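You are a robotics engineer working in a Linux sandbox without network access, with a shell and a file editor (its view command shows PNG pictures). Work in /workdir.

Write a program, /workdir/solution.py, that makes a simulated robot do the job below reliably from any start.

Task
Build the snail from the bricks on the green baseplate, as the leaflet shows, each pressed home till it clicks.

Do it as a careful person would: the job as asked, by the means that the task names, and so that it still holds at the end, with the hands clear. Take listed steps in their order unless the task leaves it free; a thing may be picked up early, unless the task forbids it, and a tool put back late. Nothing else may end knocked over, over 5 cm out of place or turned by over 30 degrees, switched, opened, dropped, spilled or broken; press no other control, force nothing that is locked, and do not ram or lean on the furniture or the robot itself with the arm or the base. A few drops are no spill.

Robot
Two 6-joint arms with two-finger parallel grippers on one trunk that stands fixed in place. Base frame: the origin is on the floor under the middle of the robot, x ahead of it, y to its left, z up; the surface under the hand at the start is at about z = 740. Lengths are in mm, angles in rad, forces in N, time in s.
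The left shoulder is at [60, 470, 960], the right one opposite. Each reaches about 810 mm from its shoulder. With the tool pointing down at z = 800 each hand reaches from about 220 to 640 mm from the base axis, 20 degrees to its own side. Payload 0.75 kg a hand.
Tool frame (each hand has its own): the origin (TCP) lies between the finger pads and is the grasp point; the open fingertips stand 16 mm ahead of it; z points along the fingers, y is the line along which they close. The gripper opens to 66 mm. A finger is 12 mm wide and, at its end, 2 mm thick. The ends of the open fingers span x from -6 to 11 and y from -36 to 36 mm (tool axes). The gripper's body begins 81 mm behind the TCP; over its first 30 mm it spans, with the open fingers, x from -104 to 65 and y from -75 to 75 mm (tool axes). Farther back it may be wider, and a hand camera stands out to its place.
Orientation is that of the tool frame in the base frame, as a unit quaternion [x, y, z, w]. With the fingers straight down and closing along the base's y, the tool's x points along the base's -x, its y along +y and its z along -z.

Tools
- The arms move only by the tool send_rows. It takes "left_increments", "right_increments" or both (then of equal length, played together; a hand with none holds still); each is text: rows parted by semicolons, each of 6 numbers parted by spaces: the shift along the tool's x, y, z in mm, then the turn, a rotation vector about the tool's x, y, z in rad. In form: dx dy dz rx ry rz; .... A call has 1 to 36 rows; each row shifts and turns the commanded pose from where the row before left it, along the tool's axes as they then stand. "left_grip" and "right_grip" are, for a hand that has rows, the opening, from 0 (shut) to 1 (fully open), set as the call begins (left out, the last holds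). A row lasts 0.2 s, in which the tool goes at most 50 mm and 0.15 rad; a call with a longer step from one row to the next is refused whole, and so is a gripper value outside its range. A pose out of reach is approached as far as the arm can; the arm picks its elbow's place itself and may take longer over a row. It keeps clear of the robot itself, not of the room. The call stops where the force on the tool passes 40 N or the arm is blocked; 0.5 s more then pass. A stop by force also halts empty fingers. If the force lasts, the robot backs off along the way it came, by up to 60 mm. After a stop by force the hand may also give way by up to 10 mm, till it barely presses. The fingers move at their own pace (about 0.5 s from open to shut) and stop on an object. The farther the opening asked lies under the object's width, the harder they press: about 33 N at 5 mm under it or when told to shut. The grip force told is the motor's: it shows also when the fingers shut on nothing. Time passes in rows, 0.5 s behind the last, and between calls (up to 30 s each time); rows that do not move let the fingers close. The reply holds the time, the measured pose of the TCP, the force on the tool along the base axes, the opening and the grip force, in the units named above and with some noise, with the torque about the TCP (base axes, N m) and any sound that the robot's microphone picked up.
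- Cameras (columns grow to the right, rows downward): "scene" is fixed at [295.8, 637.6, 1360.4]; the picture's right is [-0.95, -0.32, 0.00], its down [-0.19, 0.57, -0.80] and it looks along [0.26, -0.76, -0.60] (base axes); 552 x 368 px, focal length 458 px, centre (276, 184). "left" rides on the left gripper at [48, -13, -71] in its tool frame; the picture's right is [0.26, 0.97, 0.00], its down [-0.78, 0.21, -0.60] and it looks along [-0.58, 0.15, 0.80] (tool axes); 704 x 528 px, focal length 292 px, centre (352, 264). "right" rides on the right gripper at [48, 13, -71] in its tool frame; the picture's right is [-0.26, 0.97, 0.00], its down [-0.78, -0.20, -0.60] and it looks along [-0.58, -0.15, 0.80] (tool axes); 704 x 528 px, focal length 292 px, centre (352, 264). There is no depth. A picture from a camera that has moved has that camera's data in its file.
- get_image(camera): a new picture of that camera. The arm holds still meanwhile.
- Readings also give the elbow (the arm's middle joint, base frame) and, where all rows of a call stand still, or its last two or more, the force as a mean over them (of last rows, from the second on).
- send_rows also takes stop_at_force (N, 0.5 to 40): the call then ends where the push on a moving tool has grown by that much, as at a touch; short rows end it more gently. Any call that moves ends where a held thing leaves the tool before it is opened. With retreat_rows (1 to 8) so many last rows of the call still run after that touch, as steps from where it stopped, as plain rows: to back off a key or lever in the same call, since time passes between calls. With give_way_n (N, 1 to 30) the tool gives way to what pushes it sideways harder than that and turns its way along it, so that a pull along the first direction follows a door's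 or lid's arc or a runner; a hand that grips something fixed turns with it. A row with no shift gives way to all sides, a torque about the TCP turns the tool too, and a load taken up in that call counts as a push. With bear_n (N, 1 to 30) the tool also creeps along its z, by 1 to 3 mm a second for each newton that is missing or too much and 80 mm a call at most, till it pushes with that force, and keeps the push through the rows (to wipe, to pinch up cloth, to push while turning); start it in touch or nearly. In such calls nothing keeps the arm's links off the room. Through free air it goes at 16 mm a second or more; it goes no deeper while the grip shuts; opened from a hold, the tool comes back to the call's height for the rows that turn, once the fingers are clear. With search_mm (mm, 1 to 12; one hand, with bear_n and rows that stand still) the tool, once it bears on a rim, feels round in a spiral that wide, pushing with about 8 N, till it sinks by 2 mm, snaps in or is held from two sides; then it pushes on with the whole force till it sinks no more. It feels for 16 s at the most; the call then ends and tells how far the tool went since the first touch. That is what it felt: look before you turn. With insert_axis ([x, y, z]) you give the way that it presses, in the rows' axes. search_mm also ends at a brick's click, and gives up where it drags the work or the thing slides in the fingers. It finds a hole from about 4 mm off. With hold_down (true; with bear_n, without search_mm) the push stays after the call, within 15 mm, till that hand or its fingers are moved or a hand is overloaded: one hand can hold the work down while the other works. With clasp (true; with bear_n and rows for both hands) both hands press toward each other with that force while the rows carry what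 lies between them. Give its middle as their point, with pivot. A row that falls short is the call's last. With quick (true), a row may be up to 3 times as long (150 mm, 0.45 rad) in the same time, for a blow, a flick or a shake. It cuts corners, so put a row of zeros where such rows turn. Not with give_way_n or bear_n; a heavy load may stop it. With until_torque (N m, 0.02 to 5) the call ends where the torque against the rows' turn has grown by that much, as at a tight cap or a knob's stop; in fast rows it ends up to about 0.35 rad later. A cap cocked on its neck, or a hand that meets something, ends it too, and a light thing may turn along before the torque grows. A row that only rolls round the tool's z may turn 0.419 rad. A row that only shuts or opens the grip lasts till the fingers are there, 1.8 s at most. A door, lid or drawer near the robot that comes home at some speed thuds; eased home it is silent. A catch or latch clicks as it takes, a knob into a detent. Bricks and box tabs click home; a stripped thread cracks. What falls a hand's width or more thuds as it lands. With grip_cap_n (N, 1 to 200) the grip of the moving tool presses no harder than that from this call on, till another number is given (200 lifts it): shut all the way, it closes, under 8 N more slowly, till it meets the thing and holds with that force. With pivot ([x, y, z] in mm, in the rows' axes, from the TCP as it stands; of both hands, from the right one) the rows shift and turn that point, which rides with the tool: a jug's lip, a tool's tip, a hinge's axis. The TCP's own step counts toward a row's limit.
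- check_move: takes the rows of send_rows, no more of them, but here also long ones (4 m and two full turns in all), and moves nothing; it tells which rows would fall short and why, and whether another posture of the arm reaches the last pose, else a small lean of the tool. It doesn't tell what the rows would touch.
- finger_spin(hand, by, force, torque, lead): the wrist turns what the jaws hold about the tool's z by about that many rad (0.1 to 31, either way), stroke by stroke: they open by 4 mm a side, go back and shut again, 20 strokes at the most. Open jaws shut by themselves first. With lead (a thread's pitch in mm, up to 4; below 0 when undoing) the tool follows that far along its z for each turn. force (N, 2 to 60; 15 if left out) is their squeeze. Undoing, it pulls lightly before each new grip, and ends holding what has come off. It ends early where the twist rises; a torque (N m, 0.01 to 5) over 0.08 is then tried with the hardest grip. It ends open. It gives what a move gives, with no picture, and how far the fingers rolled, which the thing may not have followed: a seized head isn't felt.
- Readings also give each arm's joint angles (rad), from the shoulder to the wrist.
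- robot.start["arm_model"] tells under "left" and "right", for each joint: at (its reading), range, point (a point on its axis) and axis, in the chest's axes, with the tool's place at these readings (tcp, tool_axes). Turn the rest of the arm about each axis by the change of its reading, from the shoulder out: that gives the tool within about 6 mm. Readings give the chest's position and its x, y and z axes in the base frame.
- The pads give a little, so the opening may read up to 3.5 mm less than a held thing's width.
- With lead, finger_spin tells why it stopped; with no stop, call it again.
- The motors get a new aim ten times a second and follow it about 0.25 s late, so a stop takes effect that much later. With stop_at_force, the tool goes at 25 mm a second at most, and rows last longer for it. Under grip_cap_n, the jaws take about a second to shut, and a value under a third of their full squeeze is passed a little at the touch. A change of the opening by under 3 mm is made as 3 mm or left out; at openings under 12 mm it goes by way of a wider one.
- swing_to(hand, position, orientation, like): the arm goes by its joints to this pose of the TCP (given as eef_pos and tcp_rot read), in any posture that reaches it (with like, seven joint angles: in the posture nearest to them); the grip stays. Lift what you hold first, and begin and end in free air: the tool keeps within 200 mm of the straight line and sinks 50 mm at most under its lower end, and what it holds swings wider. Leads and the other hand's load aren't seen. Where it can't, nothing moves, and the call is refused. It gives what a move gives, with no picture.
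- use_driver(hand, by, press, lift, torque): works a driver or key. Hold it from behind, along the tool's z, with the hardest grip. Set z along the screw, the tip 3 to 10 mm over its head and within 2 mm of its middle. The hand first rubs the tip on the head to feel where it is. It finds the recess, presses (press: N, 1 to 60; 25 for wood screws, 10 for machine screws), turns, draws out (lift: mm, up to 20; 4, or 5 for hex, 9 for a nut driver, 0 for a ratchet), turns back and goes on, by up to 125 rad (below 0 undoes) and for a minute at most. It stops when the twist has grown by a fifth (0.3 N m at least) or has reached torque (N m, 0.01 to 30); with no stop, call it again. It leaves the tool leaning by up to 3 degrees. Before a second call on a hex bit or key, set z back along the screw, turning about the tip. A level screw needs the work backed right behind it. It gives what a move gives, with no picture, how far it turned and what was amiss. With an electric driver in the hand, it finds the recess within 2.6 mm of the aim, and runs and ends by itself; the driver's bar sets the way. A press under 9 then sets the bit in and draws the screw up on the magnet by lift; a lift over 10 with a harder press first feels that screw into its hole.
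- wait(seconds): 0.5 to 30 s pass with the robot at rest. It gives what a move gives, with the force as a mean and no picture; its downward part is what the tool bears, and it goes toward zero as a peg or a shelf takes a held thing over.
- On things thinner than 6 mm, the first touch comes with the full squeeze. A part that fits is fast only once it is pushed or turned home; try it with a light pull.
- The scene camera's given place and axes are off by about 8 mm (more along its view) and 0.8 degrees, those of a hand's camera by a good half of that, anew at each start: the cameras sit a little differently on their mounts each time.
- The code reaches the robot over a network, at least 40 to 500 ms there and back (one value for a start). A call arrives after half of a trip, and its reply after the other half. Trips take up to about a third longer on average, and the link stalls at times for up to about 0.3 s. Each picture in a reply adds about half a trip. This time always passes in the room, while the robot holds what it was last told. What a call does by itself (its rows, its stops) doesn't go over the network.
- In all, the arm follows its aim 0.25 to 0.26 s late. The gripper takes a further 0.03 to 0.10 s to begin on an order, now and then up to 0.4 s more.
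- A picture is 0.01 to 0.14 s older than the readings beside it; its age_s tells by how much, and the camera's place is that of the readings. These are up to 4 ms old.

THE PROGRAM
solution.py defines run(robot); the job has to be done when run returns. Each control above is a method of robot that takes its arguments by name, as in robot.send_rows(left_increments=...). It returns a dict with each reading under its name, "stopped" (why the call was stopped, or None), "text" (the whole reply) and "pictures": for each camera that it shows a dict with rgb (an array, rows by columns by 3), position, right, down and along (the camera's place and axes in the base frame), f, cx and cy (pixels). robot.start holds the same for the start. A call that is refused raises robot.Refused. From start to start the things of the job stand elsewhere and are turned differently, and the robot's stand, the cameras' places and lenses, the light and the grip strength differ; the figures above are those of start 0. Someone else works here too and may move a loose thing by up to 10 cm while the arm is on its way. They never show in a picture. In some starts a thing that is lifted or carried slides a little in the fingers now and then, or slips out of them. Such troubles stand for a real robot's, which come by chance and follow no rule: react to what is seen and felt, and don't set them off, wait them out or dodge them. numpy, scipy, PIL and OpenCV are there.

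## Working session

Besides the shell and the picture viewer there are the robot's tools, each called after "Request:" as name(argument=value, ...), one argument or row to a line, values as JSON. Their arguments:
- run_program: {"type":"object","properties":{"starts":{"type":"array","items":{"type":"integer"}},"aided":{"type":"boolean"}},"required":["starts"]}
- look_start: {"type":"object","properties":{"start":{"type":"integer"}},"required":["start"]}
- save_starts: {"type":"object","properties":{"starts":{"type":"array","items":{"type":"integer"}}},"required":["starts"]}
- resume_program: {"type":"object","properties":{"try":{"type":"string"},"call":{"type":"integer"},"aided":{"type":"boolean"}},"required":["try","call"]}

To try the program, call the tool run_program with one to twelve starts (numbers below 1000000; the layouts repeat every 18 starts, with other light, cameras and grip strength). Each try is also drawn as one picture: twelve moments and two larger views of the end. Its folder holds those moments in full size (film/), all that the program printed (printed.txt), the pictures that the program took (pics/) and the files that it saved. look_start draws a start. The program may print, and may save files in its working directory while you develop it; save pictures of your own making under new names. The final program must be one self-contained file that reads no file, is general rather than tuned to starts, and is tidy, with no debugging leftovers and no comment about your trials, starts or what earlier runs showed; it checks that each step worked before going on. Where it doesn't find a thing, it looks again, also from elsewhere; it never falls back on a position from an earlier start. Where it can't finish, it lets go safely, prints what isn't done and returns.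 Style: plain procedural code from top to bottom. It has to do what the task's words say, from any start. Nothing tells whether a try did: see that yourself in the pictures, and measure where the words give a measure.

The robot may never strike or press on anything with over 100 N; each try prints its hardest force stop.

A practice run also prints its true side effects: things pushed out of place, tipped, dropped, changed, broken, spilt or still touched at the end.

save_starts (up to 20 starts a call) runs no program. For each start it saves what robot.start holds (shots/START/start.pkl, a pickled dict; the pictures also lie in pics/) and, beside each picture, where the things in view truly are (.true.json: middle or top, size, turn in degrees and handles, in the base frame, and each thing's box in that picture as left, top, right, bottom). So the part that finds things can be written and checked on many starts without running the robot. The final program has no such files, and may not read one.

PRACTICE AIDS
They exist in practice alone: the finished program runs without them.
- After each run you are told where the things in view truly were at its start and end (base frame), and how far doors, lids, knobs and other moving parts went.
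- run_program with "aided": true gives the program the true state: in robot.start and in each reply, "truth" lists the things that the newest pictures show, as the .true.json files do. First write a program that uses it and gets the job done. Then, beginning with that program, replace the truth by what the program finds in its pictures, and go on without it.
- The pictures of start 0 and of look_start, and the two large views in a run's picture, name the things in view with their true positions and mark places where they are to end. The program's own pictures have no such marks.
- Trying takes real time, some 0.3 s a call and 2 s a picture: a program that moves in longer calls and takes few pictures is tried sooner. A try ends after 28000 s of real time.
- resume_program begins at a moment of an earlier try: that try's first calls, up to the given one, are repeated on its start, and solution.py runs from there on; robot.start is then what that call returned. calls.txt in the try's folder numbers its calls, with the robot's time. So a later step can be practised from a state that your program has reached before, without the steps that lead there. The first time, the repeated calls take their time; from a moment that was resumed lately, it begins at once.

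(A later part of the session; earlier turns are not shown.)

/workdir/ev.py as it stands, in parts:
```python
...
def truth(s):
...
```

```bash
cd /workdir && sed -n 1,400p p4_job.py
```

```text
# ---------------------------------------------------------------- what stands where

MAP_CORNER, MAP_CELL, MAP_SIZE = np.array([160.0, -720.0, TABLE]), 5.0, (130, 240)


def built_parts():
    return [(SHAPES['base'], SAME)] + [(piece['shape'], piece['place']) for piece in world['built']]


def obstacles(apart_from=None):
    """Shape and pose of all that stands on the table."""
    return ([(brick['shape'], brick['pose']) for brick in world['loose'] if brick is not apart_from]
            + [(shape, world['base'] @ place) for shape, place in built_parts()])


def clearance(points, things):
    return min(distance_to(shape, pose, points).min() for shape, pose in things)


def map_value(name, points):
    cells = np.round((points[:, :2] - MAP_CORNER[:2]) / MAP_CELL).astype(int)
    i, j = cells.clip(0, np.array(MAP_SIZE) - 1).T
    return world[name][j, i]


def map_table():
    """From the bare table seen so far: the room to its bounds, and the depth past its far ones."""
    table = np.uint8(world['bare'])
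    for shape, pose in obstacles():
        cells = (apply(pose, shape['hull'])[:, :2] - MAP_CORNER[:2]) / MAP_CELL
        cv2.fillConvexPoly(table, cv2.convexHull(cells.round().astype(np.int32)), 1)
    table = largest_part(morph(morph(table, cv2.MORPH_CLOSE, 11), cv2.MORPH_OPEN, 5))
    open_air = np.maximum.accumulate(table[:, ::-1], axis=1)[:, ::-1]
    world['room'] = MAP_CELL * cv2.distanceTransform(np.uint8(table), cv2.DIST_L2, 3)
    world['beyond'] = MAP_CELL * cv2.distanceTransform(np.uint8(~open_air), cv2.DIST_L2, 3)
    note_map()


def overhang(points):
    """How far the points reach past the bare table, toward what may stand behind it."""
    return max(0, (map_value('beyond', points) - 0.2 * (points[:, 2] - TABLE)).max())


def scan(view):
    """Bring the list of loose bricks up to date with a picture. Returns those seen in it."""
    surface = surfaces(view)
    bare, seen = seen_from_above(view, surface['table'], MAP_CORNER, 1 / MAP_CELL, MAP_SIZE)
    j, i = np.mgrid[:MAP_SIZE[1], :MAP_SIZE[0]]
    eye = (view['pose'][:3, 3] - MAP_CORNER) / MAP_CELL
    world['bare'] |= seen & (bare > 0.5) & (np.hypot(i - eye[0], j - eye[1]) < 1.5 * eye[2])
    work = np.zeros_like(view['mask'])
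    for shape, place in built_parts()[1:]:
        work |= silhouette(view, shape, world['base'] @ place)
    found = [brick for brick in find_bricks(view, surface, morph(work, cv2.MORPH_DILATE, 15))
             if distance_to(SHAPES['base'], world['base'], brick['pose'][None, :3, 3])[0] > 0]
    loose = []
    for brick in world['loose']:
        area = silhouette(view, brick['shape'], brick['pose'])
        middle = brick['pose'][None, :3, 3]
        in_sight = pixels(view, middle)[1][0] and norm(middle - view['pose'][:3, 3]) < 350
        if not (in_sight and surface['table'][area & ~view['mask']].mean() > 0.8):
            loose.append(brick)
    for brick in found:
        rivals = [other for other in loose if same_spot(brick, other)]
        if all(brick['grade'] > 0.8 * other['grade'] for other in rivals):
            loose = [other for other in loose if not same_spot(brick, other)] + [brick]
    world['loose'] = loose
    return found


def same_spot(brick, other):
    apart = norm(brick['pose'][:2, 3] - other['pose'][:2, 3])
    if brick['colour'] == other['colour']:
        return apart < max(24, brick['shape']['b'] + other['shape']['b'] - 2)
    return apart < 0.7 * (brick['shape']['b'] + other['shape']['b'])


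def same_sort(brick, other):
    return brick['colour'] == other['colour'] and brick['shape'] is other['shape']


def forget(brick):
    world['loose'] = [other for other in world['loose'] if other is not brick]


# ---------------------------------------------------------------- getting about

def travel(arm, goal, grip=None):
    """Go to a pose over whatever stands on the way."""
    start = tool(arm)
    line = np.linspace(start[:3, 3], goal[:3, 3], 20) * [1, 1, 0] + [0, 0, TABLE]
    top = TABLE + SHAPES['2x2']['top']
    for shape, place in built_parts() if world['base'] is not None else []:
        pose = world['base'] @ place
        if distance_to(shape, frame(pose[:3, :3], [*pose[:2, 3], TABLE]), line).min() < 85:
            top = max(top, pose[2, 3] + shape['top'])
    height = top + 42 + 40 * max(norm(pose[:2, 2]) for pose in (start, goal))
    way = [within_reach(arm, raised(pose, height - pose[2, 3]))
           for pose in (start, goal) if pose[2, 3] < height - 5]
    glide(arm, *way, goal, grip=grip)


def park(arm):
    if not arm['parked']:
        now = tool(arm)
        rest = pointing([330, 400 * arm['side'], 960], -arm['side'] * 0.5)
        glide(arm, within_reach(arm, raised(now, max(0, 890 - now[2, 3]))), rest)
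        arm['parked'] = True


def call_on(name):
    """The arm of that name, with the other one out of its way."""
    park(world['left' if name == 'right' else 'right'])
    return world[name]


def overlook(arm, point, height, swing=0.0):
    """Look down on a point, with the camera facing outward but for the swing."""
    pose = pointing([point[0], point[1], TABLE + height], outward(arm, point) + swing)
    travel(arm, within_reach(arm, pose @ flat(height / 6, 0, 0)), grip=66)
    return look(arm)


def sight_baseplate(view, others=()):
    """Find the baseplate anywhere in a picture: its pose and information matrix, or None."""
    parts, guesses = built_parts(), []
    pose = find_baseplate(view)
    if pose is not None:
        guesses = [(guess, 0.35) for guess in alike_poses(SHAPES['base'], pose)
                   if world['built'] or np.cos(yaw_of(guess) - world['heading']) >= 0]
    if world['base'] is not None:
        guesses.append((track(view, world['base'], parts, others)[0], 0.6))
    best, found = 0, None
    for guess, enough in guesses:
        pose, information = fit(view, guess, parts, others, slack=(50, 0.3))
        match, evidence = rate(view, pose, parts, others)
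        if match > enough and evidence > best:
            best, found = evidence, (pose, information)
    if found:
        world['heading'] = yaw_of(found[0])
    return found


def calibrate_on_baseplate(arm, views):
    """Calibrate on these views and on more from round the baseplate. Returns the latter."""
    vantages = [(160, 0.6), (140, -0.6)]
    for _ in range(3):
        sightings, more = [], []

        def write_down(view):
            found = sight_baseplate(view)
            if found:
                sightings.append((view, inv(view['pose']) @ found[0], found[1]))
                world['base'] = flat(*found[0][:2, 3], TABLE, yaw_of(found[0]))

        for view in views:
            write_down(view)
        if world['base'] is None:
            raise Setback('the baseplate is not seen')
        for height, swing in vantages:
            more.append(overlook(arm, world['base'][:3, 3], height, swing))
            write_down(more[-1])
        base = calibrate(arm, sightings) if len(sightings) > 2 else None
        if base is not None:
            world['base'] = base
            return more
        views, vantages = [], [(190, 0), (160, 0.8), (160, -0.8), (130, 0.3), (130, -0.3)]
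    raise Setback('the camera could not be calibrated')


def sweep(arm, x, height, swing):
    """Pictures from along the arm's side of the table."""
    views = []
    for y in range(-470, -100, 90) if arm['side'] < 0 else range(400, 100, -90):
        pose = pointing([x, y, TABLE + height], -arm['side'] * (1.31 + swing), -0.15)
        travel(arm, within_reach(arm, pose), grip=66)
        views.append(look(arm))
    return views


def survey(x=450, height=180, swing=0.0):
    """Look over the whole table with both hands; the first time, calibrate them too."""
    for name in ('right', 'left'):
        arm = call_on(name)
        views = sweep(arm, x, height, swing)
        if arm['mount'] is arm['given_mount']:
            arm['corners'] = finger_corners(views, arm['mount'])
            known = world['base']
            views += calibrate_on_baseplate(arm, views)
            if name == 'left' and norm(gap(world['base'], known)[:2]) < 32:
                relocate(arm, gap(world['base'], known)[:3] * [1, 1, 0])
                world['base'] = known
        for view in views:
            scan(placed_view(arm, view))
    map_table()
    note_loose()


def refind_baseplate(arm):
    """Look for the baseplate round where it last was."""
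    for height, swing in ((150, 0), (200, 0.5), (200, -0.5), (240, 0)):
        view = overlook(arm, world['base'][:3, 3], height, swing)
        found = sight_baseplate(view)
        if found:
            world['base'] = found[0]
            scan(view)
            return
    raise Setback('the baseplate is not seen')


# ---------------------------------------------------------------- picking and putting

def grasp_on(shape, yaw, lean=0.0, higher=0.0):
    """The tool's pose in a piece's axes, and the width between the fingers."""
    a, b, sin, cos = shape['a'], shape['b'], abs(np.sin(yaw)), abs(np.cos(yaw))
    slope = shape['kind'] == 'slope'
    tips = 0 if shape['height'] < BRICK or (slope and sin > cos) else 6 + higher
    middle = [-3 * slope * cos, 0, tips + 6 * (np.cos(lean) + np.sin(lean))]
    width = min(2 * (b * cos + a * sin), (2 * b + 13 * sin) / max(cos, 0.1))
    return pointing(middle, yaw, lean) @ flat(0, 0, 6 - TIP), width


def awkwardness(arm, pose, width, things):
    """A cost for having the open hand at a pose; infinite where it cannot be."""
    q = posture(arm, pose)
    if q is None or stretch(arm, raised(pose, 45)) > 596 or abs(q[SPIN]) > 2.9:
        return np.inf
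    points = apply(pose, hand_points(width + 16))
    room = clearance(points, things)
    if room < 0.5:
        return np.inf
    return (8 * max(0, 7 - room) + 2 * overhang(points) + 3 * abs(q[SPIN]) + 10 * abs(q[ROLL])
            + max(0, stretch(arm, pose) - 570) + 60 * norm(pose[:2, 2]))


def grasp_options(arm, brick, grasps):
    """The ways to take a brick, the easiest first: cost, its pose, the grasp and the width."""
    options, things = [], obstacles(apart_from=brick)
    for pose in alike_poses(brick['shape'], brick['pose']):
        for grasp, width, extra in grasps:
            cost = extra + awkwardness(arm, pose @ grasp, width, things)
            if cost < np.inf and width < 56:
                options.append((cost, pose, grasp, width))
    return sorted(options, key=lambda option: option[0])


def hand_yaw(piece):
    """The hand faces the snail's head; for the round bricks, which stand abreast, across it."""
    across = np.pi / 2 if piece['shape']['kind'] == 'round' else 0
    return across - yaw_of(piece['place'])


def building_grasp(brick, piece):
    """The way for the right hand to take a brick for that piece's place; else None."""
    options = grasp_options(world['right'], brick, [(*grasp_on(piece['shape'], hand_yaw(piece)), 0)])
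    return options[0] if options and options[0][0] < 70 else None


def holds(arm):
    return arm['held'] is not None and arm['width'] > 2 * arm['held']['shape']['b'] - 6


def close_on(arm, brick, pose, grasp, width):
    """Go down round a brick and shut the hand on it."""
    goal, thin = pose @ grasp, brick['shape']['height'] < BRICK
    glide(arm, raised(goal, 24), step=10, grip=width + 18)
    for _ in range(3):
        glide(arm, raised(goal, -3 if thin else 0), step=5, touching=thin)
        miss = gap(tool(arm), goal)
        if norm(miss[:2]) < 2.5 and miss[2] > -3.5:
            break
        glide(arm, raised(goal, 24), step=10)
    else:
        raise Setback('the fingers did not get round the brick')
    set_grip(arm, 0)
    place = inv(tool(arm)) @ pose
    place[1, 3] = 0
    arm['held'] = dict(colour=brick['colour'], shape=brick['shape'], place=place)
    note('grasp miss', miss[:3], 'width', arm['width'])
    if not holds(arm) or arm['width'] > width + 3:
        arm['held'] = None
        raise Setback('the brick is not well in the hand')


def let_go(arm):
    arm['held'] = None
    set_grip(arm, arm['width'] + 13)


def find_again(view, brick, expected):
    """The brick as a picture from close by shows it near the expected pose; else None."""
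    forget(brick)
    there = [seen for seen in scan(view) if norm(seen['pose'][:2, 3] - expected[:2, 3]) < 25]
    if there:
        return next((seen for seen in there if same_sort(seen, brick)), None)
    pose = best_upright_pose(view, brick['shape'], expected[:3, 3], (18, 18))
    match = rate(view, pose, [(brick['shape'], SAME)])[0]
    note('by edges', match)
    if match < 0.68:
        return None
    world['loose'].append(dict(brick, pose=pose, match=match))
    return world['loose'][-1]


def pick(arm, brick, option):
    """Make sure of a brick from close by and lift it. Returns False if another grasp is due."""
    cost, expected, grasp, width = option
    travel(arm, raised(expected @ grasp, 45), grip=66)
    anchor(arm)
    seen = find_again(look(arm), brick, expected)
    if seen is None:
        raise Setback('the brick is not where it was')
    yaw = yaw_of(expected if seen['shape']['kind'] == 'round' else seen['pose'])
    pose = min(alike_poses(seen['shape'], flat(*seen['pose'][:3, 3], yaw)),
               key=lambda pose: abs(gap(pose, expected)[5]))
    note('pick', arm['name'], seen['colour'], seen['shape']['kind'], pose[:3, 3], 'off', gap(expected, pose)[[0, 1, 5]], 'match', seen['match'], 'lean', norm(grasp[:2, 2]), 'cost', cost)
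    if awkwardness(arm, pose @ grasp, width, obstacles(seen)) > cost + 40:
        return False
    close_on(arm, seen, pose, grasp, width)
    forget(seen)
    glide(arm, within_reach(arm, raised(tool(arm), 42)), step=12)
    if not holds(arm):
        raise Setback('the brick slipped out')
    return True


def put(arm, pose):
    """Set the held brick down on the table and leave it."""
    held = arm['held']
    goal = pose @ inv(held['place'])
    travel(arm, raised(goal, 40))
    if not holds(arm):
        raise Setback('the brick slipped out')
    glide(arm, raised(goal, 10), step=10)
    glide(arm, raised(goal, -2), step=4, touching=True)
    let_go(arm)
    world['loose'].append(dict(colour=held['colour'], shape=held['shape'], pose=pose, grade=0, match=0))
    glide(arm, within_reach(arm, raised(goal, 45)), step=12)


def free_spots(shape, things):
    """Points of the table with room for a brick and the fingers."""
    spots = grid(np.arange(240, 680, 12), np.arange(-560, 400, 12), [TABLE])[:, :3, 3]
    spots = spots[map_value('room', spots) > shape['radius'] + 14]
    for other, pose in things:
        spots = spots[distance_to(other, pose, spots) > shape['radius'] + 20]
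    return spots


def put_option(arm, brick, grasp, width, spots, suits):
    """The easiest spot that suits and the brick's pose there, with a cost; else None."""
    things, best = obstacles(apart_from=brick), None
    shoulder = arm['point'][SHOULDER]
    reach = norm(spots[:, :2] - shoulder[:2], axis=1) - arm['hand_length'] * norm(grasp[:2, 2])
    spots = spots[(reach > 280) & (reach < 585)]
    costs = 0.05 * norm(spots - brick['pose'][:3, 3], axis=1)
    for spot, cost in sorted(zip(spots, costs), key=lambda pair: pair[1])[:25]:
        for swing in (0, 0.6, -0.6, 1.5, -1.5):
            pose = flat(*spot, outward(arm, spot) + swing - yaw_of(grasp) + np.pi)
            total = cost + awkwardness(arm, pose @ grasp, width, things)
            if total < (best[0] if best else np.inf) and suits(pose):
                best = total, pose
    return best


def ways_to_take(brick):
    """The easiest grasp for each hand and each lean, as pairs of arm and option."""
    shape, ways = brick['shape'], []
    sides = np.arange(0, 2 * np.pi / shape['alike'] - 0.01, np.pi / 2)
    manners = [(0, 0, 0), (0, 6, 25), (0.3, 0, 25), (-0.3, 0, 25), (0.6, 0, 50), (-0.6, 0, 50)]
    for lean in (0, 0.15, 0.3, 0.45, 0.6, 0.7):
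        grasps = [(*grasp_on(shape, side + askew, lean, higher),
                   extra + 40 * (shape['kind'] == 'slope') * abs(np.sin(side)))
                  for side in sides for askew, higher, extra in manners[:2 if shape['alike'] > 4 else 6]]
        ways += [(arm, option) for arm in (world['right'], world['left'])
                 for option in grasp_options(arm, brick, grasps)[:1]]
    return sorted(ways, key=lambda way: way[1][0])


def shift_brick(brick, spots, suits=lambda pose: True):
    """Carry a brick to one of the spots with either hand. Returns False if there is no way."""
    plans = []
    for arm, option in ways_to_take(brick):
        if all(option[0] < plan[0] for plan in plans):
            target = put_option(arm, brick, *option[2:], spots, suits)
            if target:
                plans.append((option[0] + target[0], arm['name'], option, target[1]))
    if not plans:
        return False
    _, name, option, pose = min(plans, key=lambda plan: plan[0])
    arm = call_on(name)
    note('shift', name, brick['colour'], brick['shape']['kind'], brick['pose'][:2, 3], 'to', pose[:2, 3])
    if pick(arm, brick, option):
        put(arm, pose)
    return True


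def reach_of(name, points):
    return norm(points[..., :2] - world[name]['point'][SHOULDER][:2], axis=-1)
```

```bash
cd /workdir && sed -n 400,800p p4_job.py; cat lg.sh make.sh replay.py
```

```text
def bring_in(brick, piece):
    """Do one step toward having a brick where the right hand can build with it."""
    things, point = obstacles(apart_from=brick), brick['pose'][:3, 3]
    grasp, width = grasp_on(brick['shape'], hand_yaw(piece))

    def suits(pose):
        return any(awkwardness(world['right'], alike @ grasp, width, things) < 35
                   for alike in alike_poses(brick['shape'], pose))

    spots = free_spots(brick['shape'], things)
    reach = reach_of('right', spots)
    if (shift_brick(brick, spots[reach < 575], suits)
            or shift_brick(brick, spots[reach < min(660, reach_of('right', point) - 40)])):
        return
    for other in sorted(world['loose'], key=lambda other: norm(other['pose'][:3, 3] - point)):
        if other is not brick:
            spots = free_spots(other['shape'], obstacles(apart_from=other))
            if shift_brick(other, spots[(norm(spots - point, axis=1) > 110) & (reach_of('left', spots) > 730)]):
                return
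    raise Setback('the brick cannot be reached')


# ---------------------------------------------------------------- the baseplate's place

def easy_to_build_on(base):
    """Whether the right hand reaches all places well, and faces roughly along the snail."""
    reach = reach_of('right', apply(base, np.array([[-80, 0, 0], [64, 0, 0]])))
    askew = wrapped(yaw_of(base) - outward(world['right'], base[:3, 3]))
    margin = 1 if world['built'] else 0
    return (reach.min() > 320 - 40 * margin and reach.max() < 565 + 15 * margin
            and abs(askew) < 0.9 + 0.35 * margin)


def swept(start, end):
    """The baseplate at poses along its way."""
    way = gap(start, end)
    return [(SHAPES['base'], flat(*(start[:3, 3] + share * way[:3]), yaw_of(start) + share * way[5]))
            for share in np.linspace(0, 1, 9)]


def in_the_way(things):
    return [brick for brick in world['loose']
            if clearance(brick['pose'][None, :3, 3], things) < brick['shape']['radius'] + 9]


def building_place():
    """Where to draw the baseplate to: near, over few bricks, and clear of the hand-over."""
    arm, options = world['right'], []
    handover = free_spots(SHAPES['2x4'], [])
    handover = handover[(reach_of('right', handover) < 575) & (reach_of('left', handover) < 660)]
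    for reach in (410, 440, 470):
        for angle in np.arange(0, 1.1, 0.07):
            middle = arm['point'][SHOULDER][:2] + reach * np.array([np.cos(angle), np.sin(angle)])
            for askew in span(0.6, 0.2):
                place = flat(*middle, TABLE, angle + askew)
                start = min(alike_poses(SHAPES['base'], world['base'])[:1 if world['built'] else 2],
                            key=lambda pose: abs(gap(pose, place)[5]))
                way = swept(start, place)
                room = min(map_value('room', apply(pose, shape['hull'])).min() for shape, pose in way[4:])
                blocked = (distance_to(SHAPES['base'], place, handover) < 56).sum() / max(1, len(handover))
                cost = (50 * len(in_the_way(way)) + 0.3 * norm(gap(start, place)[:2]) + 40 * abs(askew)
                        + 30 * abs(gap(start, place)[5]) + 20 * max(0, 18 - room) + 250 * blocked ** 2)
                options.append((cost, start, place))
    return min(options, key=lambda option: option[0])[1:]


def baseplate_grip(arm, start, end):
    """The tool's pose in the baseplate's axes for holding four studs in a line."""
    things, options = obstacles(), []
    del things[len(world['loose'])]
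    holds_at = [(x, 0, yaw) for x in np.arange(-88, 89, PITCH) for yaw in (0, np.pi)]
    holds_at += [(x, 8, yaw) for x in span(48, PITCH) for yaw in (np.pi / 2, -np.pi / 2)]
    for x, y, yaw in holds_at:
        for lean in (0, 0.15, 0.3, 0.45, 0.6):
            grip = pointing([x, y, THIN], yaw, lean) @ flat(-4 if lean else 0, 0, -TIP - 4 * lean)
            cost = awkwardness(arm, start @ grip, 44, things) + 0.4 * abs(x)
            if cost < np.inf:
                options.append((cost, grip))
    for _, grip in sorted(options, key=lambda option: option[0]):
        if all(posture(arm, raised(pose @ grip, height)) is not None
               for _, pose in swept(start, end) for height in (-4, 40)):
            return grip
    raise Setback('the baseplate is out of reach')


def drag_baseplate(start, end):
    """Take the baseplate by its studs and draw it along the table."""
    arm = call_on('right')
    grip = baseplate_grip(arm, start, end)
    note('drag plate', start[:2, 3], np.degrees(yaw_of(start)), 'to', end[:2, 3], np.degrees(yaw_of(end)), 'lean', norm(grip[:2, 2]))
    travel(arm, within_reach(arm, raised(start @ grip, 70)), grip=66)
    anchor(arm)
    world.update(base=start, heading=yaw_of(start))
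    see_work(arm, look(arm), ())
    if norm(gap(start, world['base'])[:2]) > 12:
        return
    way = [pose @ grip for _, pose in swept(world['base'], end)]
    glide(arm, raised(way[0], 24), step=10, grip=60)
    glide(arm, raised(way[0], 10), step=5)
    glide(arm, raised(way[0], -4), step=4, touching=True)
    set_grip(arm, 48)
    note('drag grip', arm['width'], gap(way[0], tool(arm))[:3])
    glide(arm, *(raised(pose, -3) for pose in way[1:]), step=12, touching=True)
    set_grip(arm, 60)
    swing_shoulder(arm, 5)
    glide(arm, raised(way[-1], 40), step=10)
    world.update(base=end, heading=yaw_of(end))
    refind_baseplate(arm)


def ready_baseplate():
    """Clear a way for the baseplate and draw it along till it is easy to build on."""
    for _ in range(25):
        for pose in alike_poses(SHAPES['base'], world['base'])[:1 if world['built'] else 2]:
            if easy_to_build_on(pose):
                world.update(base=pose, heading=yaw_of(pose))
                return
        start, end = building_place()
        way = swept(start, end)
        for brick in in_the_way(way):
            spots = free_spots(brick['shape'], obstacles(apart_from=brick) + way)
            handy = (reach_of('right', spots) < 575) & (reach_of('left', spots) > 700)
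            if shift_brick(brick, spots[handy]) or shift_brick(brick, spots):
                break
        else:
            drag_baseplate(start, end)
    raise Setback('the baseplate could not be brought within reach')


# ---------------------------------------------------------------- building

def see_held(arm, view):
    """Measure how the brick sits in the fingers; it has slid only if the picture clearly says so."""
    held, hand = arm['held'], tool(arm)
    if not holds(arm):
        raise Setback('the brick slipped out')
    parts, last = [(held['shape'], SAME)], held.get('seen', held['place'])
    slides = grid(span(10, 1), [0], span(8, 1), span(0.36, 0.04), axis=1)
    slid = seek(view, hand, [(held['shape'], last)], slides, sigma=2.0)[0] @ last
    kept = fit(view, hand @ last, parts, slack=(1.5, 0.008))[0]
    slid = fit(view, slid, parts, slack=(2, 0.03), widths=(4, 2.5, 1.5, 1, 0.8))[0]
    has_slid = rate(view, slid, parts)[0] > rate(view, kept, parts)[0] + (0.08 if 'seen' in held else 0.02)
    pose = slid if has_slid else kept
    held['place'] = inv(hand) @ pose
    if has_slid or 'seen' not in held:
        held['seen'] = held['place']
    note_slid(has_slid)
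    return pose


def see_work(arm, view, others):
    """Measure where the baseplate and what is built on it now are."""
    pose, match = track(view, world['base'], built_parts(), others)
    if match < 0.5:
        found = sight_baseplate(view, others)
        if found is None:
            raise Setback('the baseplate is not where it was')
        pose = found[0]
    world['base'] = pose


def misfit(piece, pose):
    """How far the piece's studs are off their places sideways, and how high it stands."""
    place = world['base'] @ piece['place']
    if piece['shape']['kind'] == 'round':
        x, y, z = apply(inv(place), pose[:3, 3])
        return np.hypot(x, y), z
    shape = piece['shape']
    feet = grid([8 - shape['a'], shape['a'] - 8], [-8, 8])[:, :3, 3]
    off = apply(inv(place) @ pose, feet) - feet
    return norm(off[:, :2], axis=1).max(), off[:, 2].mean()


def check_hand_and_work(arm, piece):
    view = look(arm)
    pose = see_held(arm, view)
    see_work(arm, view, [(piece['shape'], pose)])
    note_work(arm, view, piece, pose)
    return misfit(piece, pose)


def on_its_studs(sideways, height):
    """Whether a piece has sunk from the tops of the studs onto their rims."""
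    return sideways < np.interp(height, [3.0, 3.8, 4.6, 4.7], [2.0, 1.0, 0.6, 0])


def hand_for(arm, piece, height, back=0.0):
    """The tool's pose that has the held brick at a height over its place, off its neighbour."""
    before = world['built'][-1]['place'] if world['built'] else SAME
    away = piece['place'][:3, 3] - before[:3, 3]
    away *= back / norm(away) if abs(away[2]) < 1 else 0
    return world['base'] @ flat(*away[:2], height) @ piece['place'] @ inv(arm['held']['place'])


def come_down(arm, piece):
    """Bring the held brick to where a short swing of the shoulder will land it on its studs."""
    q = posture(arm, hand_for(arm, piece, STUD_HEIGHT, 0.5))
    if q is None:
        raise Setback('the baseplate has been moved out of reach')
    glide(arm, hand_for(arm, piece, 26, 4), step=10)
    landing, jacobian = forward(arm, q + arm['error'])
    rise = 5 * jacobian[:, SHOULDER] / jacobian[2, SHOULDER]
    glide(arm, frame(turn(rise[3:]) @ landing[:3, :3], landing[:3, 3] + rise[:3]), step=4)


def seat(arm, piece):
    """Set the held brick on its studs, trying till it sinks onto their rims."""
    level = (world['base'] @ piece['place'])[2, 3]
    for _ in range(16):
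        sideways, height = check_hand_and_work(arm, piece)
        lifted = (world['base'] @ piece['place'])[2, 3] - level
        if on_its_studs(sideways, height) or (lifted > 2 and height < 5.5):
            note('sticks', lifted)
            swing_shoulder(arm, -max(lifted, 1), force=4)
            return
        goal = hand_for(arm, piece, STUD_HEIGHT)
        height, miss = landing_miss(arm, goal)
        if not 0.8 < height < 9 or norm(miss[:2]) > 3.5 or norm(miss[3:]) > 0.035:
            note('again', height, miss[:2], np.degrees(miss[3:]))
            come_down(arm, piece)
            continue
        nudge(arm, goal, piece['shape']['radius'])
        swing_shoulder(arm, -landing_miss(arm, goal)[0], force=6)
        if on_its_studs(*check_hand_and_work(arm, piece)) or world['clicked']:
            return
        swing_shoulder(arm, 3)
    raise Setback('the brick did not go onto its studs')


def pressing_pose(piece):
    """The fingertips on the middle of those of a piece's studs that have studs under them."""
    shape = piece['shape']
    under = np.vstack([apply(place, part['studs']) for part, place in built_parts()])
    feet = apply(piece['place'], shape['studs'] * [1, 1, 0])
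    borne = norm(feet[:, None] - under, axis=2).min(1) < 1
    middle = shape['studs'][borne].mean(0) + [4 * (shape['kind'] == 'slope'), 0, STUD_HEIGHT + TIP]
    return world['base'] @ piece['place'] @ pointing(middle, hand_yaw(piece))


def inspect(arm, piece):
    """Look at a piece that was left on its place. Returns its pose, or None if it is gone."""
    glide(arm, raised(pressing_pose(piece), 30), step=10)
    view, parts = look(arm), [(piece['shape'], SAME)]
    see_work(arm, view, [(piece['shape'], world['base'] @ piece['place'])])
    others = [(shape, world['base'] @ place) for shape, place in built_parts()]
    near = grid(span(7, 1), span(7, 1), [0, 2, 4], span(0.16, 0.04))
    pose = seek(view, world['base'] @ piece['place'], parts, near, others)[0]
    pose = fit(view, pose, parts, others, slack=(2, 0.008))[0]
    note_work(arm, view, piece, pose, others)
    return pose if rate(view, pose, parts, others)[0] > 0.45 else None


def push_till_click(arm, forces):
    """Push down harder and harder till there is a click or the hand gives way; then ease off."""
    resting, floor = arm['aim'].copy(), tool(arm)[2, 3] - 9
    for force in forces:
        if world['clicked'] or tool(arm)[2, 3] < floor:
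            break
        note_force(force)
        if not bear(arm, resting, force):
            return
    bear(arm, resting, 0)


def press(arm, piece):
    """Press a piece home with the fingertips."""
    top, studs = pressing_pose(piece), len(piece['shape']['studs'])
    glide(arm, raised(top, 20), step=10, grip=14 if studs > 1 else 0)
    glide(arm, raised(top, 6), step=4)
    swing_shoulder(arm, top[2, 3] - tool(arm)[2, 3] + 1, force=3)
    push_till_click(arm, range(min(6 + 2 * studs, 18), 44 + 2 * studs if studs > 1 else 28, 4))
    note('pressed', _D.get('force'), world['clicked'], gap(top, tool(arm))[:3])
    swing_shoulder(arm, 6)
    set_grip(arm, 50)


def fix(arm, piece):
    """Fit the held brick in its place and see that it is home."""
    world['clicked'] = False
    travel(arm, hand_for(arm, piece, 45))
    anchor(arm)
    check_hand_and_work(arm, piece)
    come_down(arm, piece)
    for _ in range(4):
        seat(arm, piece)
        if piece['shape']['kind'] == 'round':
            push_till_click(arm, range(3, 19, 3))
            note('pushed', _D.get('force'), world['clicked'])
        let_go(arm)
        pose = inspect(arm, piece)
        for count in range(4):
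            if pose is None or world['clicked']:
                break
            sideways, height = misfit(piece, pose)
            if sideways > 1.4 or height > (3.5 if count else 5.5):
                break
            press(arm, piece)
            pose = inspect(arm, piece)
        if pose is None:
            break
        sideways, height = misfit(piece, pose)
        if sideways < 2.5 and height < (3.0 if world['clicked'] else 2.0):
            return
        world['clicked'] = False
        close_on(arm, piece, pose, *grasp_on(piece['shape'], hand_yaw(piece)))
        swing_shoulder(arm, 4)
    raise Setback('the brick is not home')


def recover():
    """After a setback: put down what is held, lift the hands and look about."""
    for arm in (world['right'], world['left']):
        if holds(arm):
            held = dict(arm['held'], pose=tool(arm) @ arm['held']['place'])
            grasp = inv(held['place'])
            target = put_option(arm, held, grasp, arm['width'], free_spots(held['shape'], obstacles()),
                                lambda pose: True)
            if target:
                put(arm, target[1])
        elif not arm['parked']:
            let_go(arm)
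            scan(overlook(arm, tool(arm)[:3, 3], 130))
    if 'room' in world:
        refind_baseplate(call_on('right'))


def add_piece(piece):
    """Find a brick for the piece and build it in. Returns whether that was done."""
    vantages, troubled = [(450, 180, 0), (390, 140, -0.5), (500, 150, 0.4)], False
    for _ in range(16):
        try:
            if troubled:
                troubled = False
                recover()
            if 'room' not in world:
                survey(*vantages.pop(0))
            ready_baseplate()
            bricks = [brick for brick in world['loose'] if same_sort(brick, piece)]
            if not bricks:
                if not vantages:
                    return False
                survey(*vantages.pop(0))
                continue
            bricks.sort(key=lambda brick: reach_of('right', brick['pose'][:3, 3]))
            for brick in bricks:
                option = building_grasp(brick, piece)
                if option:
                    if pick(call_on('right'), brick, option):
                        fix(world['right'], piece)
                        return True
                    break
            else:
                bring_in(bricks[0], piece)
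        except (Setback, world['robot'].Refused) as setback:
            note('SETBACK', setback)
            troubled = True
    return False


def run(robot):
    world.clear()
    world.update(robot=robot, base=None, heading=0.0, loose=[], built=[],
                 bare=np.zeros(MAP_SIZE[::-1], bool))
    for name in ('left', 'right'):
        world[name] = make_arm(robot.start, name)
        anchor(world[name])
    for piece in PIECES:
        note('=== PIECE', len(world['built']), piece['colour'], piece['shape']['kind'])
        if not add_piece(piece):
            break
        world['built'].append(piece)
    for name in ('right', 'left'):
        park(world[name])
    for piece in PIECES[len(world['built']):]:
        print('Not built in:', piece['colour'], piece['shape']['kind'])
#!/bin/bash
# lg.sh run start [from to] : log lines ; without from/to only the notable ones
f=$(printf "/workdir/runs/%03d_start%s/out.txt" $1 $2)
if [ -n "$3" ]; then awk -v a=$3 -v b=$4 '$1>=a && $1<=b' $f | grep -v "'taken'" | sed 's/^ *//' | cut -c1-${W:-190}
else grep -E "SETBACK|END|>>|drag|draw|again|SLID|False|NB" $f | grep -v -E "heard: click'|'taken'" | sed 's/^ *//' | cut -c1-${W:-150}; fi
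#!/bin/bash
cd /workdir
if [ "$1" = final ]; then cat p1_model.py p2_sight.py p3_arm.py p4_job.py | grep -v -E '^\s*note(_[a-z]+)?\(' > solution.py
else cat p1_model.py p2_sight.py p3_arm.py p4_job.py dbg.py $2 > solution.py; fi
python -c "import solution" && wc -l solution.py
"""load(run, k) -> (arm, view) with solution.world set as at the k-th look of that run."""
import glob, json, os, pickle, cv2, numpy as np
import solution as S
for n in dir(S):
    if n.startswith('note'): setattr(S, n, lambda *a: None)
_c = {}
def states(run):
    d = glob.glob('/workdir/runs/%03d_*' % run)[0] if isinstance(run, int) else run
    if d not in _c:
        L = []
        with open(d + '/states.pkl', 'rb') as f:
            while True:
                try: L.append(pickle.load(f))
                except EOFError: break
        fs = sorted((f for f in glob.glob(d + '/pics/*.png') if not os.path.basename(f).startswith('000')), key=lambda f: int(os.path.basename(f).split('_')[0]))
        _c[d] = L, fs
    return _c[d]
def load(run, k):
    L, fs = states(run); st = pickle.loads(pickle.dumps(L[k]))
    w = st['world']; fill = lambda b: dict(b, shape=S.SHAPES[b['shape']])
    w['loose'] = [fill(b) for b in w['loose']]
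    for n in ('left', 'right'):
        w[n]['held'] = w[n]['held'] and fill(w[n]['held'])
        if w[n]['given']: w[n]['mount'] = w[n]['given_mount']
    S.world.clear(); S.world.update(w, built=S.PIECES[:st['nbuilt']], bare=np.zeros(S.MAP_SIZE[::-1], bool))
    j = json.load(open(fs[k][:-3] + 'json')); j['rgb'] = cv2.imread(fs[k])[..., ::-1].copy()
    arm = S.world[st['arm']]
    return arm, S.placed_view(arm, dict(S.make_view(j), q=st['q'], width=st['width'], t=st['t'], truth=st['truth'], file=fs[k]))
def at(run, t):
    return min(range(len(states(run)[0])), key=lambda k: abs(states(run)[0][k]['t'] - t))
```

```bash
cd /workdir && W=220 ./lg.sh 28 0 700 900; echo ------; W=220 ./lg.sh 28 2 | tail; grep -n "PIECE" runs/028_start2/out.txt | tail -3; echo; tail -25 runs/028_start2/out.txt | cut -c1-400
```

```text
703 c429    d47 k76 rel [-1.5 0.3 5.8 0.1 -0.3 0.0] base [452.0 -229.5 742.2 31.9] held left 0.80 0.81 
709 c432 grasp miss [-0.1 -1.3 0.4] width 30.30
710 c434    d48 k77 rel [0.5 0.4 2.9 0.9 -0.5 0.1] base [450.6 -226.9 742.9 32.0] held [1.2 0.7 -24.2 -0.1] 0.82 0.68 SLID
710 c434 sticks 0.65
716 c438    d49 k78 rel [0.2 0.0 2.7 0.0 0.0 -0.1] base [450.6 -227.7 742.2 32.0] held left 0.80 0.83 
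724 c443    >> ['heard: click']
726 c444 pressed 18 True [-0.6 -2.2 -3.0]
731 c448    d50 k79 rel [-0.3 0.1 0.7 -0.0 -0.0 -0.1] base [450.3 -228.1 742.2 32.0] held left 0.79 0.84 
731 c448 === PIECE 9 yellow 2x3
731 c448 shift right yellow 2x3 [667.7 -383.5] to [624.0 -380.0]
736 c451 pick right yellow 2x3 [665.1 -380.9 741.8] off [-2.6 2.7 -0.0] match 0.86 lean 0.15 cost 26.91
741 c454 grasp miss [-1.6 -1.7 -1.2] width 46.20
757 c463 pick right yellow 2x3 [627.2 -379.7 741.7] off [3.2 0.3 -0.0] match 0.87 lean 0.00 cost 6.12
763 c466 grasp miss [1.6 -0.2 0.8] width 30.30
770 c470    d51 k82 rel [1.7 0.8 45.7 0.1 -0.5 0.3] base [450.3 -227.8 742.9 32.1] held [-0.3 0.4 -20.1 -0.2] 0.77 0.77 
774 c473    d52 k83 rel [3.4 -0.3 11.5 0.0 -0.7 -0.3] base [450.4 -227.6 742.7 32.0] held [-0.3 0.4 -20.1 -0.2] 0.77 0.77 
778 c477 nudge 4 h 3.53 miss [0.3 0.3] [-0.0 -0.0 0.2]
780 c479    d53 k84 rel [-0.1 -0.1 3.2 0.1 0.2 -0.3] base [450.2 -227.6 742.5 32.1] held [-0.3 0.4 -20.1 -0.2] 0.79 0.80 
784 c482    d54 k85 rel [0.0 -0.1 3.2 0.0 0.1 -0.1] base [449.8 -227.9 742.8 32.0] held left 0.79 0.87 
792 c487    >> ['heard: click']
794 c488 pressed 22 True [-3.5 0.1 -3.4]
799 c492    d55 k86 rel [-0.0 -0.1 -0.0 0.1 -0.1 -0.0] base [449.4 -228.3 742.5 32.0] held left 0.78 0.84 
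799 c492 === PIECE 10 red slope
804 c493 shift left red slope [534.9 63.7] to [432.0 -32.0]
810 c496 pick left red slope [533.1 62.7 740.4] off [-1.8 -1.1 0.0] match 0.86 lean 0.30 cost 44.26
810 c496 shift left red slope [533.1 62.7] to [432.0 -32.0]
813 c499 pick left red slope [533.2 62.7 740.3] off [0.0 -0.0 -0.0] match 0.84 lean 0.30 cost 47.44
813 c499 shift left red slope [533.2 62.7] to [432.0 -32.0]
817 c502 pick left red slope [533.0 62.7 740.3] off [-0.2 0.0 -0.0] match 0.86 lean 0.30 cost 47.38
817 c502 shift left red slope [533.0 62.7] to [432.0 -32.0]
821 c505 pick left red slope [533.1 62.6 740.2] off [0.1 -0.0 -0.0] match 0.85 lean 0.30 cost 47.22
821 c505 shift left red slope [533.1 62.6] to [432.0 -32.0]
825 c508 pick left red slope [533.3 62.4 740.4] off [0.2 -0.2 0.0] match 0.85 lean 0.30 cost 47.37
825 c508 shift left red slope [533.3 62.4] to [432.0 -32.0]
829 c511 pick left red slope [533.1 62.6 740.5] off [-0.2 0.1 -0.0] match 0.86 lean 0.30 cost 47.58
829 c511 shift left red slope [533.1 62.6] to [432.0 -32.0]
832 c514 pick left red slope [533.2 62.7 740.3] off [0.1 0.1 0.0] match 0.86 lean 0.30 cost 47.54
832 c514 shift left red slope [533.2 62.7] to [432.0 -32.0]
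836 c517 pick left red slope [533.0 62.6 740.2] off [-0.1 -0.1 -0.0] match 0.85 lean 0.30 cost 47.22
836 c517 shift left red slope [533.0 62.6] to [432.0 -32.0]
840 c520 pick left red slope [533.2 62.5 740.4] off [0.1 -0.2 -0.0] match 0.86 lean 0.30 cost 47.36
840 c520 shift left red slope [533.2 62.5] to [432.0 -32.0]
844 c523 pick left red slope [533.3 62.6 740.6] off [0.2 0.1 0.0] match 0.86 lean 0.30 cost 46.80
844 c523 shift left red slope [533.3 62.6] to [432.0 -32.0]
847 c526 pick left red slope [533.4 62.6 740.4] off [0.1 -0.0 0.0] match 0.86 lean 0.30 cost 47.67
847 c526 shift left red slope [533.4 62.6] to [432.0 -32.0]
851 c529 pick left red slope [533.2 62.6 740.4] off [-0.2 0.0 -0.0] match 0.86 lean 0.30 cost 47.59
851 c529 shift left red slope [533.2 62.6] to [432.0 -32.0]
855 c532 pick left red slope [533.2 62.6 740.4] off [-0.0 -0.0 -0.0] match 0.86 lean 0.30 cost 47.10
855 c532 shift left red slope [533.2 62.6] to [432.0 -32.0]
859 c535 pick left red slope [533.2 62.2 740.5] off [-0.0 -0.3 -0.0] match 0.86 lean 0.30 cost 47.60
859 c535 shift left red slope [533.2 62.2] to [432.0 -32.0]
862 c538 pick left red slope [533.2 62.5 740.4] off [0.0 0.2 0.0] match 0.87 lean 0.30 cost 47.08
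862 c538 shift left red slope [533.2 62.5] to [432.0 -32.0]
866 c541 pick left red slope [533.2 62.7 740.3] off [-0.1 0.2 0.0] match 0.87 lean 0.30 cost 47.56
873 c542 END real 839.51 cpu 106.71 looks 103
------
84 c36 SETBACK the brick is not where it was
92 c41 drag plate [519.5 -181.3] 83.53 to [458.2 -220.3] 55.00 lean 0.00
107 c48 drag grip 56.40 [0.3 0.9 -2.6]
971 c580 END real 841.76 cpu 95.16 looks 87
85:   521 c293 === PIECE 5 yellow 2x2
99:   587 c338 === PIECE 6 red 2x2
113:   670 c387 === PIECE 7 white 2x2

   823 c483 shift right red slope [588.0 -260.0] to [588.0 -260.0]
   826 c486 pick right red slope [588.4 -257.0 742.0] off [0.4 3.0 0.0] match 0.86 lean 0.00 cost 0.22
   832 c489 grasp miss [-0.6 -1.1 -0.6] width 30.60
   841 c495 shift right red slope [588.0 -260.0] to [588.0 -260.0]
   844 c498 pick right red slope [589.7 -258.7 742.2] off [1.7 1.3 -0.0] match 0.85 lean 0.00 cost 0.22
   850 c501 grasp miss [0.4 -0.1 -2.0] width 30.60
   859 c507 shift right red slope [588.0 -260.0] to [588.0 -260.0]
   862 c510 pick right red slope [590.9 -258.9 742.2] off [2.9 1.1 -0.0] match 0.85 lean 0.00 cost 0.22
   867 c513 grasp miss [0.2 -0.8 0.1] width 30.60
   877 c519 shift right red slope [588.0 -260.0] to [588.0 -260.0]
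   880 c522 pick right red slope [589.3 -258.0 741.9] off [1.3 2.0 0.0] match 0.86 lean 0.00 cost 0.22
   885 c525 grasp miss [0.8 0.0 -0.9] width 30.60
   895 c531 shift right red slope [588.0 -260.0] to [588.0 -260.0]
   897 c534 pick right red slope [588.7 -259.0 742.2] off [0.7 1.0 -0.0] match 0.85 lean 0.00 cost 0.22
   903 c537 grasp miss [-0.2 -1.0 -1.9] width 30.60
   913 c543 shift right red slope [588.0 -260.0] to [588.0 -260.0]
   915 c546 pick right red slope [588.8 -260.1 742.2] off [0.8 -0.1 -0.0] match 0.86 lean 0.00 cost 0.22
   921 c549 grasp miss [-1.2 0.1 -1.6] width 30.60
   931 c555 shift right red slope [588.0 -260.0] to [588.0 -260.0]
   934 c558 pick right red slope [589.0 -259.7 742.3] off [1.0 0.3 -0.0] match 0.85 lean 0.00 cost 0.22
   940 c561 grasp miss [0.8 1.6 2.0] width 30.60
   950 c567 shift right red slope [588.0 -260.0] to [588.0 -260.0]
   952 c570 pick right red slope [589.7 -262.2 742.1] off [1.7 -2.2 -0.0] match 0.85 lean 0.00 cost 0.22
   958 c573 grasp miss [-1.1 -0.3 -1.5] width 30.60
   971 c580 END real 841.76 cpu 95.16 looks 87
```

```bash
cd /workdir && W=260 ./lg.sh 28 2 660 825; grep loose runs/028_start2/out.txt | cut -c1-600; python - <<'E'
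import ev
for t in ev.truth(2): print(t)
E
```

```text
664 c382    >> ['heard: click']
665 c383 pressed 26 True [-1.4 -1.2 -2.3]
670 c387    d38 k70 rel [-0.4 0.2 0.6 -0.1 -0.2 0.0] base [450.5 -224.8 742.4 55.5] held left 0.74 0.78 
670 c387 === PIECE 7 white 2x2
670 c387 shift right red slope [392.9 -124.0] to [588.0 -260.0]
678 c390 pick right red slope [393.4 -123.6 741.2] off [0.5 0.3 0.0] match 0.85 lean 0.00 cost 3.61
683 c393 grasp miss [-0.4 1.5 0.3] width 30.60
696 c399 shift right red slope [588.0 -260.0] to [588.0 -260.0]
699 c402 pick right red slope [588.1 -260.0 742.3] off [0.1 -0.0 0.0] match 0.85 lean 0.00 cost 0.22
705 c405 grasp miss [0.6 0.4 0.4] width 30.60
715 c411 shift right red slope [588.0 -260.0] to [588.0 -260.0]
718 c414 pick right red slope [591.4 -258.7 742.2] off [3.4 1.3 0.0] match 0.84 lean 0.00 cost 0.22
723 c417 grasp miss [-1.9 0.4 -0.2] width 30.60
733 c423 shift right red slope [588.0 -260.0] to [588.0 -260.0]
736 c426 pick right red slope [589.8 -258.1 742.1] off [1.8 1.9 0.0] match 0.86 lean 0.00 cost 0.22
742 c429 grasp miss [-0.5 -0.8 -2.3] width 30.60
752 c435 shift right red slope [588.0 -260.0] to [588.0 -260.0]
754 c438 pick right red slope [591.5 -257.5 742.3] off [3.5 2.5 -0.0] match 0.85 lean 0.00 cost 0.22
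760 c441 grasp miss [0.3 -0.4 -0.4] width 30.60
770 c447 shift right red slope [588.0 -260.0] to [588.0 -260.0]
773 c450 pick right red slope [589.4 -258.5 742.0] off [1.4 1.5 0.0] match 0.86 lean 0.00 cost 0.22
778 c453 grasp miss [1.1 -2.1 -1.2] width 30.60
788 c459 shift right red slope [588.0 -260.0] to [588.0 -260.0]
791 c462 pick right red slope [590.0 -260.1 742.0] off [2.0 -0.1 -0.0] match 0.85 lean 0.00 cost 0.22
796 c465 grasp miss [-0.9 -0.8 -2.2] width 30.60
806 c471 shift right red slope [588.0 -260.0] to [588.0 -260.0]
808 c474 pick right red slope [589.6 -259.0 742.0] off [1.6 1.0 0.0] match 0.86 lean 0.00 cost 0.22
814 c477 grasp miss [-1.4 1.1 -0.9] width 30.60
823 c483 shift right red slope [588.0 -260.0] to [588.0 -260.0]
    65 c32 loose 18 black round 570,82; black round 491,23; blue plate 429,-486; blue slope 571,-449; blue 2x2 560,-35; blue 2x2 572,25; red 2x2 601,135; red 2x3 398,167; red 2x3 635,-72; red slope 393,-124; white 2x2 482,-230; white 2x2 641,-334; yellow plate 392,-286; yellow slope 659,-252; yellow 2x4 511,-396; yellow 2x4 457,84; yellow 2x2 486,-41; yellow 2x3 405,-21 base [519.5 -181.4 83.5]
('yellow', 'slope', array([ 652., -256.]), -5.0)
('yellow', '2x4', array([452.,  80.]), -146.0)
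('yellow', '2x4', array([ 505., -399.]), 173.0)
('red', '2x3', array([393., 160.]), 134.0)
('red', '2x3', array([630., -75.]), -106.0)
('yellow', '2x2', array([480., -45.]), -117.0)
('red', '2x2', array([593., 132.]), -103.0)
('white', '2x2', array([ 635., -337.]), 104.0)
('blue', '2x2', array([555., -39.]), -155.0)
('yellow', '2x3', array([400., -26.]), 84.0)
('red', 'slope', array([ 389., -127.]), -13.0)
('blue', '2x2', array([566.,  20.]), 113.0)
('blue', 'slope', array([ 563., -452.]), -3.0)
('blue', 'plate', array([ 423., -489.]), 0.0)
('yellow', 'plate', array([ 388., -289.]), -146.0)
```

View /workdir/runs/028_start2/map.png

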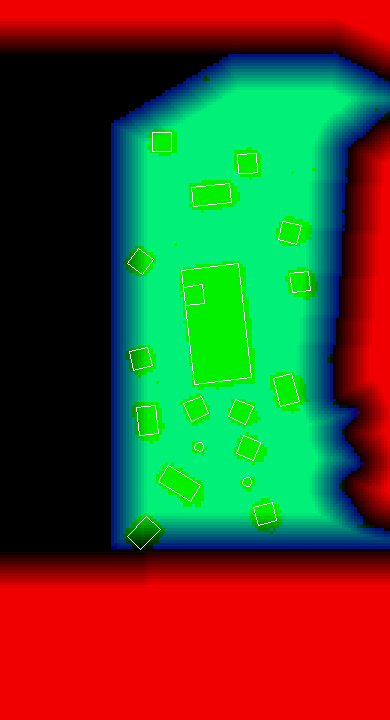

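```bash
cd /workdir && grep -E "PIECE|loose" runs/028_start8/out.txt | cut -c1-500 | tail -14;  W=200 ./lg.sh 28 8 | tail; tail -32 runs/028_start8/out.txt | cut -c1-200
```

```text
   293 c195 === PIECE 1 yellow 2x4
   341 c228 === PIECE 2 yellow 2x4
   431 c285 === PIECE 3 red 2x3
   479 c319 === PIECE 4 red 2x3
   583 c380 === PIECE 5 yellow 2x2
   662 c429 === PIECE 6 red 2x2
   701 c457 === PIECE 7 white 2x2
   782 c521 === PIECE 8 blue 2x2
   831 c559 === PIECE 9 yellow 2x3
   874 c587 === PIECE 10 red slope
   922 c616 === PIECE 11 blue 2x2
   950 c635 loose 7 black round 451,163; black round 277,-188; blue plate 508,-263; blue plate 276,-3; blue slope 527,-167; white 2x2 458,-78; yellow plate 307,-404 base [393.4 -152.9 23.0]
   977 c655 loose 7 black round 277,-188; black round 450,164; blue plate 508,-263; blue plate 276,-3; blue slope 527,-167; white 2x2 458,-78; yellow plate 309,-406 base [393.4 -152.9 23.0]
  1010 c675 loose 7 black round 277,-188; black round 448,164; blue plate 276,-3; blue slope 527,-167; blue 2x2 506,-265; white 2x2 458,-78; yellow plate 307,-405 base [393.4 -152.9 23.0]
118 c57 drag plate [526.5 -47.6] -4.35 to [397.5 -142.8] 55.58 lean 0.43
132 c64 drag grip 47.70 [1.6 -0.1 -0.0]
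1018 c679 SETBACK the brick is not where it was
1029 c685 END real 962.83 cpu 114.80 looks 148
   818 c550    d71 k104 rel [-0.4 0.2 4.2 -0.0 -0.2 -0.1] base [394.8 -152.9 741.9 23.0] held left 0.71 0.75 
   824 c554    >> ['heard: click']
   826 c555 pressed 14 True [-1.3 -1.7 -2.5]
   831 c559    d72 k105 rel [-0.5 0.2 1.5 -0.0 -0.2 -0.0] base [394.0 -153.4 741.8 23.0] held left 0.71 0.78 
   831 c559 === PIECE 9 yellow 2x3
   836 c562 pick right yellow 2x3 [323.5 -260.0 741.3] off [-0.3 -4.0 0.1] match 0.82 lean 0.00 cost 4.67
   843 c565 grasp miss [-0.7 -0.3 -1.2] width 30.60
   850 c569    d73 k107 rel [-2.6 0.7 38.8 0.4 1.0 1.0] base [395.3 -151.6 742.2 22.7] held [0.2 0.3 -22.4 0.2] 0.72 0.71 
   853 c572    d74 k108 rel [1.0 0.3 7.1 -0.1 -0.3 0.2] base [395.3 -151.4 742.3 22.7] held [-0.0 0.3 -22.1 0.3] 0.72 0.74 
   853 c572 nudge 0 h 2.99 miss [-0.1 -0.1] [0.2 0.0 -0.2]
   855 c574    d75 k109 rel [0.1 -0.1 2.9 -0.2 0.0 0.2] base [394.9 -151.8 742.0 22.7] held [-0.0 0.3 -22.1 0.3] 0.72 0.74 
   860 c577    d76 k110 rel [0.0 -0.1 3.1 -0.1 0.1 0.1] base [394.8 -151.8 742.1 22.7] held left 0.72 0.80 
   868 c582    >> ['heard: click']
   870 c583 pressed 22 True [-2.1 -0.7 -2.5]
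   874 c587    d77 k111 rel [0.1 0.0 0.2 -0.2 0.2 0.2] base [393.8 -152.6 741.9 22.7] held left 0.72 0.80 
   874 c587 === PIECE 10 red slope
   881 c590 pick right red slope [312.3 -65.9 740.0] off [-1.3 -1.8 0.0] match 0.80 lean 0.00 cost 7.17
   887 c593 grasp miss [-0.7 -1.5 -0.2] width 30.60
   895 c597    d78 k113 rel [-2.4 -1.1 51.3 0.3 0.4 0.4] base [394.1 -152.7 740.8 22.9] held [-2.8 0.2 -21.2 -0.2] 0.65 0.73 
   899 c600    d79 k114 rel [-0.6 -0.1 8.9 0.2 0.2 0.1] base [393.9 -152.4 741.5 22.9] held [-3.1 0.1 -20.8 -0.4] 0.71 0.73 
   900 c601 nudge 1 h 3.89 miss [-0.2 0.1] [0.4 0.0 -0.2]
   902 c603    d80 k115 rel [0.1 0.2 2.8 0.4 0.0 -0.4] base [393.9 -152.4 741.7 23.1] held [-3.1 0.1 -20.8 -0.4] 0.73 0.74 
   907 c606    d81 k116 rel [0.7 0.2 3.8 0.1 0.1 0.1] base [394.0 -152.5 740.9 23.1] held left 0.63 0.78 
   915 c611    >> ['heard: click']
   916 c612 pressed 14 True [-0.7 0.5 -1.9]
   922 c616    d82 k117 rel [0.9 0.1 0.9 0.2 0.0 0.2] base [393.4 -152.9 741.0 23.0] held left 0.62 0.75 
   922 c616 === PIECE 11 blue 2x2
   950 c635 loose 7 black round 451,163; black round 277,-188; blue plate 508,-263; blue plate 276,-3; blue slope 527,-167; white 2x2 458,-78; yellow plate 307,-404 base [393.4 -152.9 23.0]
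   977 c655 loose 7 black round 277,-188; black round 450,164; blue plate 508,-263; blue plate 276,-3; blue slope 527,-167; white 2x2 458,-78; yellow plate 309,-406 base [393.4 -152.9 23.0]
  1010 c675 loose 7 black round 277,-188; black round 448,164; blue plate 276,-3; blue slope 527,-167; blue 2x2 506,-265; white 2x2 458,-78; yellow plate 307,-405 base [393.4 -152.9 23.0]
  1018 c679 SETBACK the brick is not where it was
  1029 c685 END real 962.83 cpu 114.80 looks 148
```

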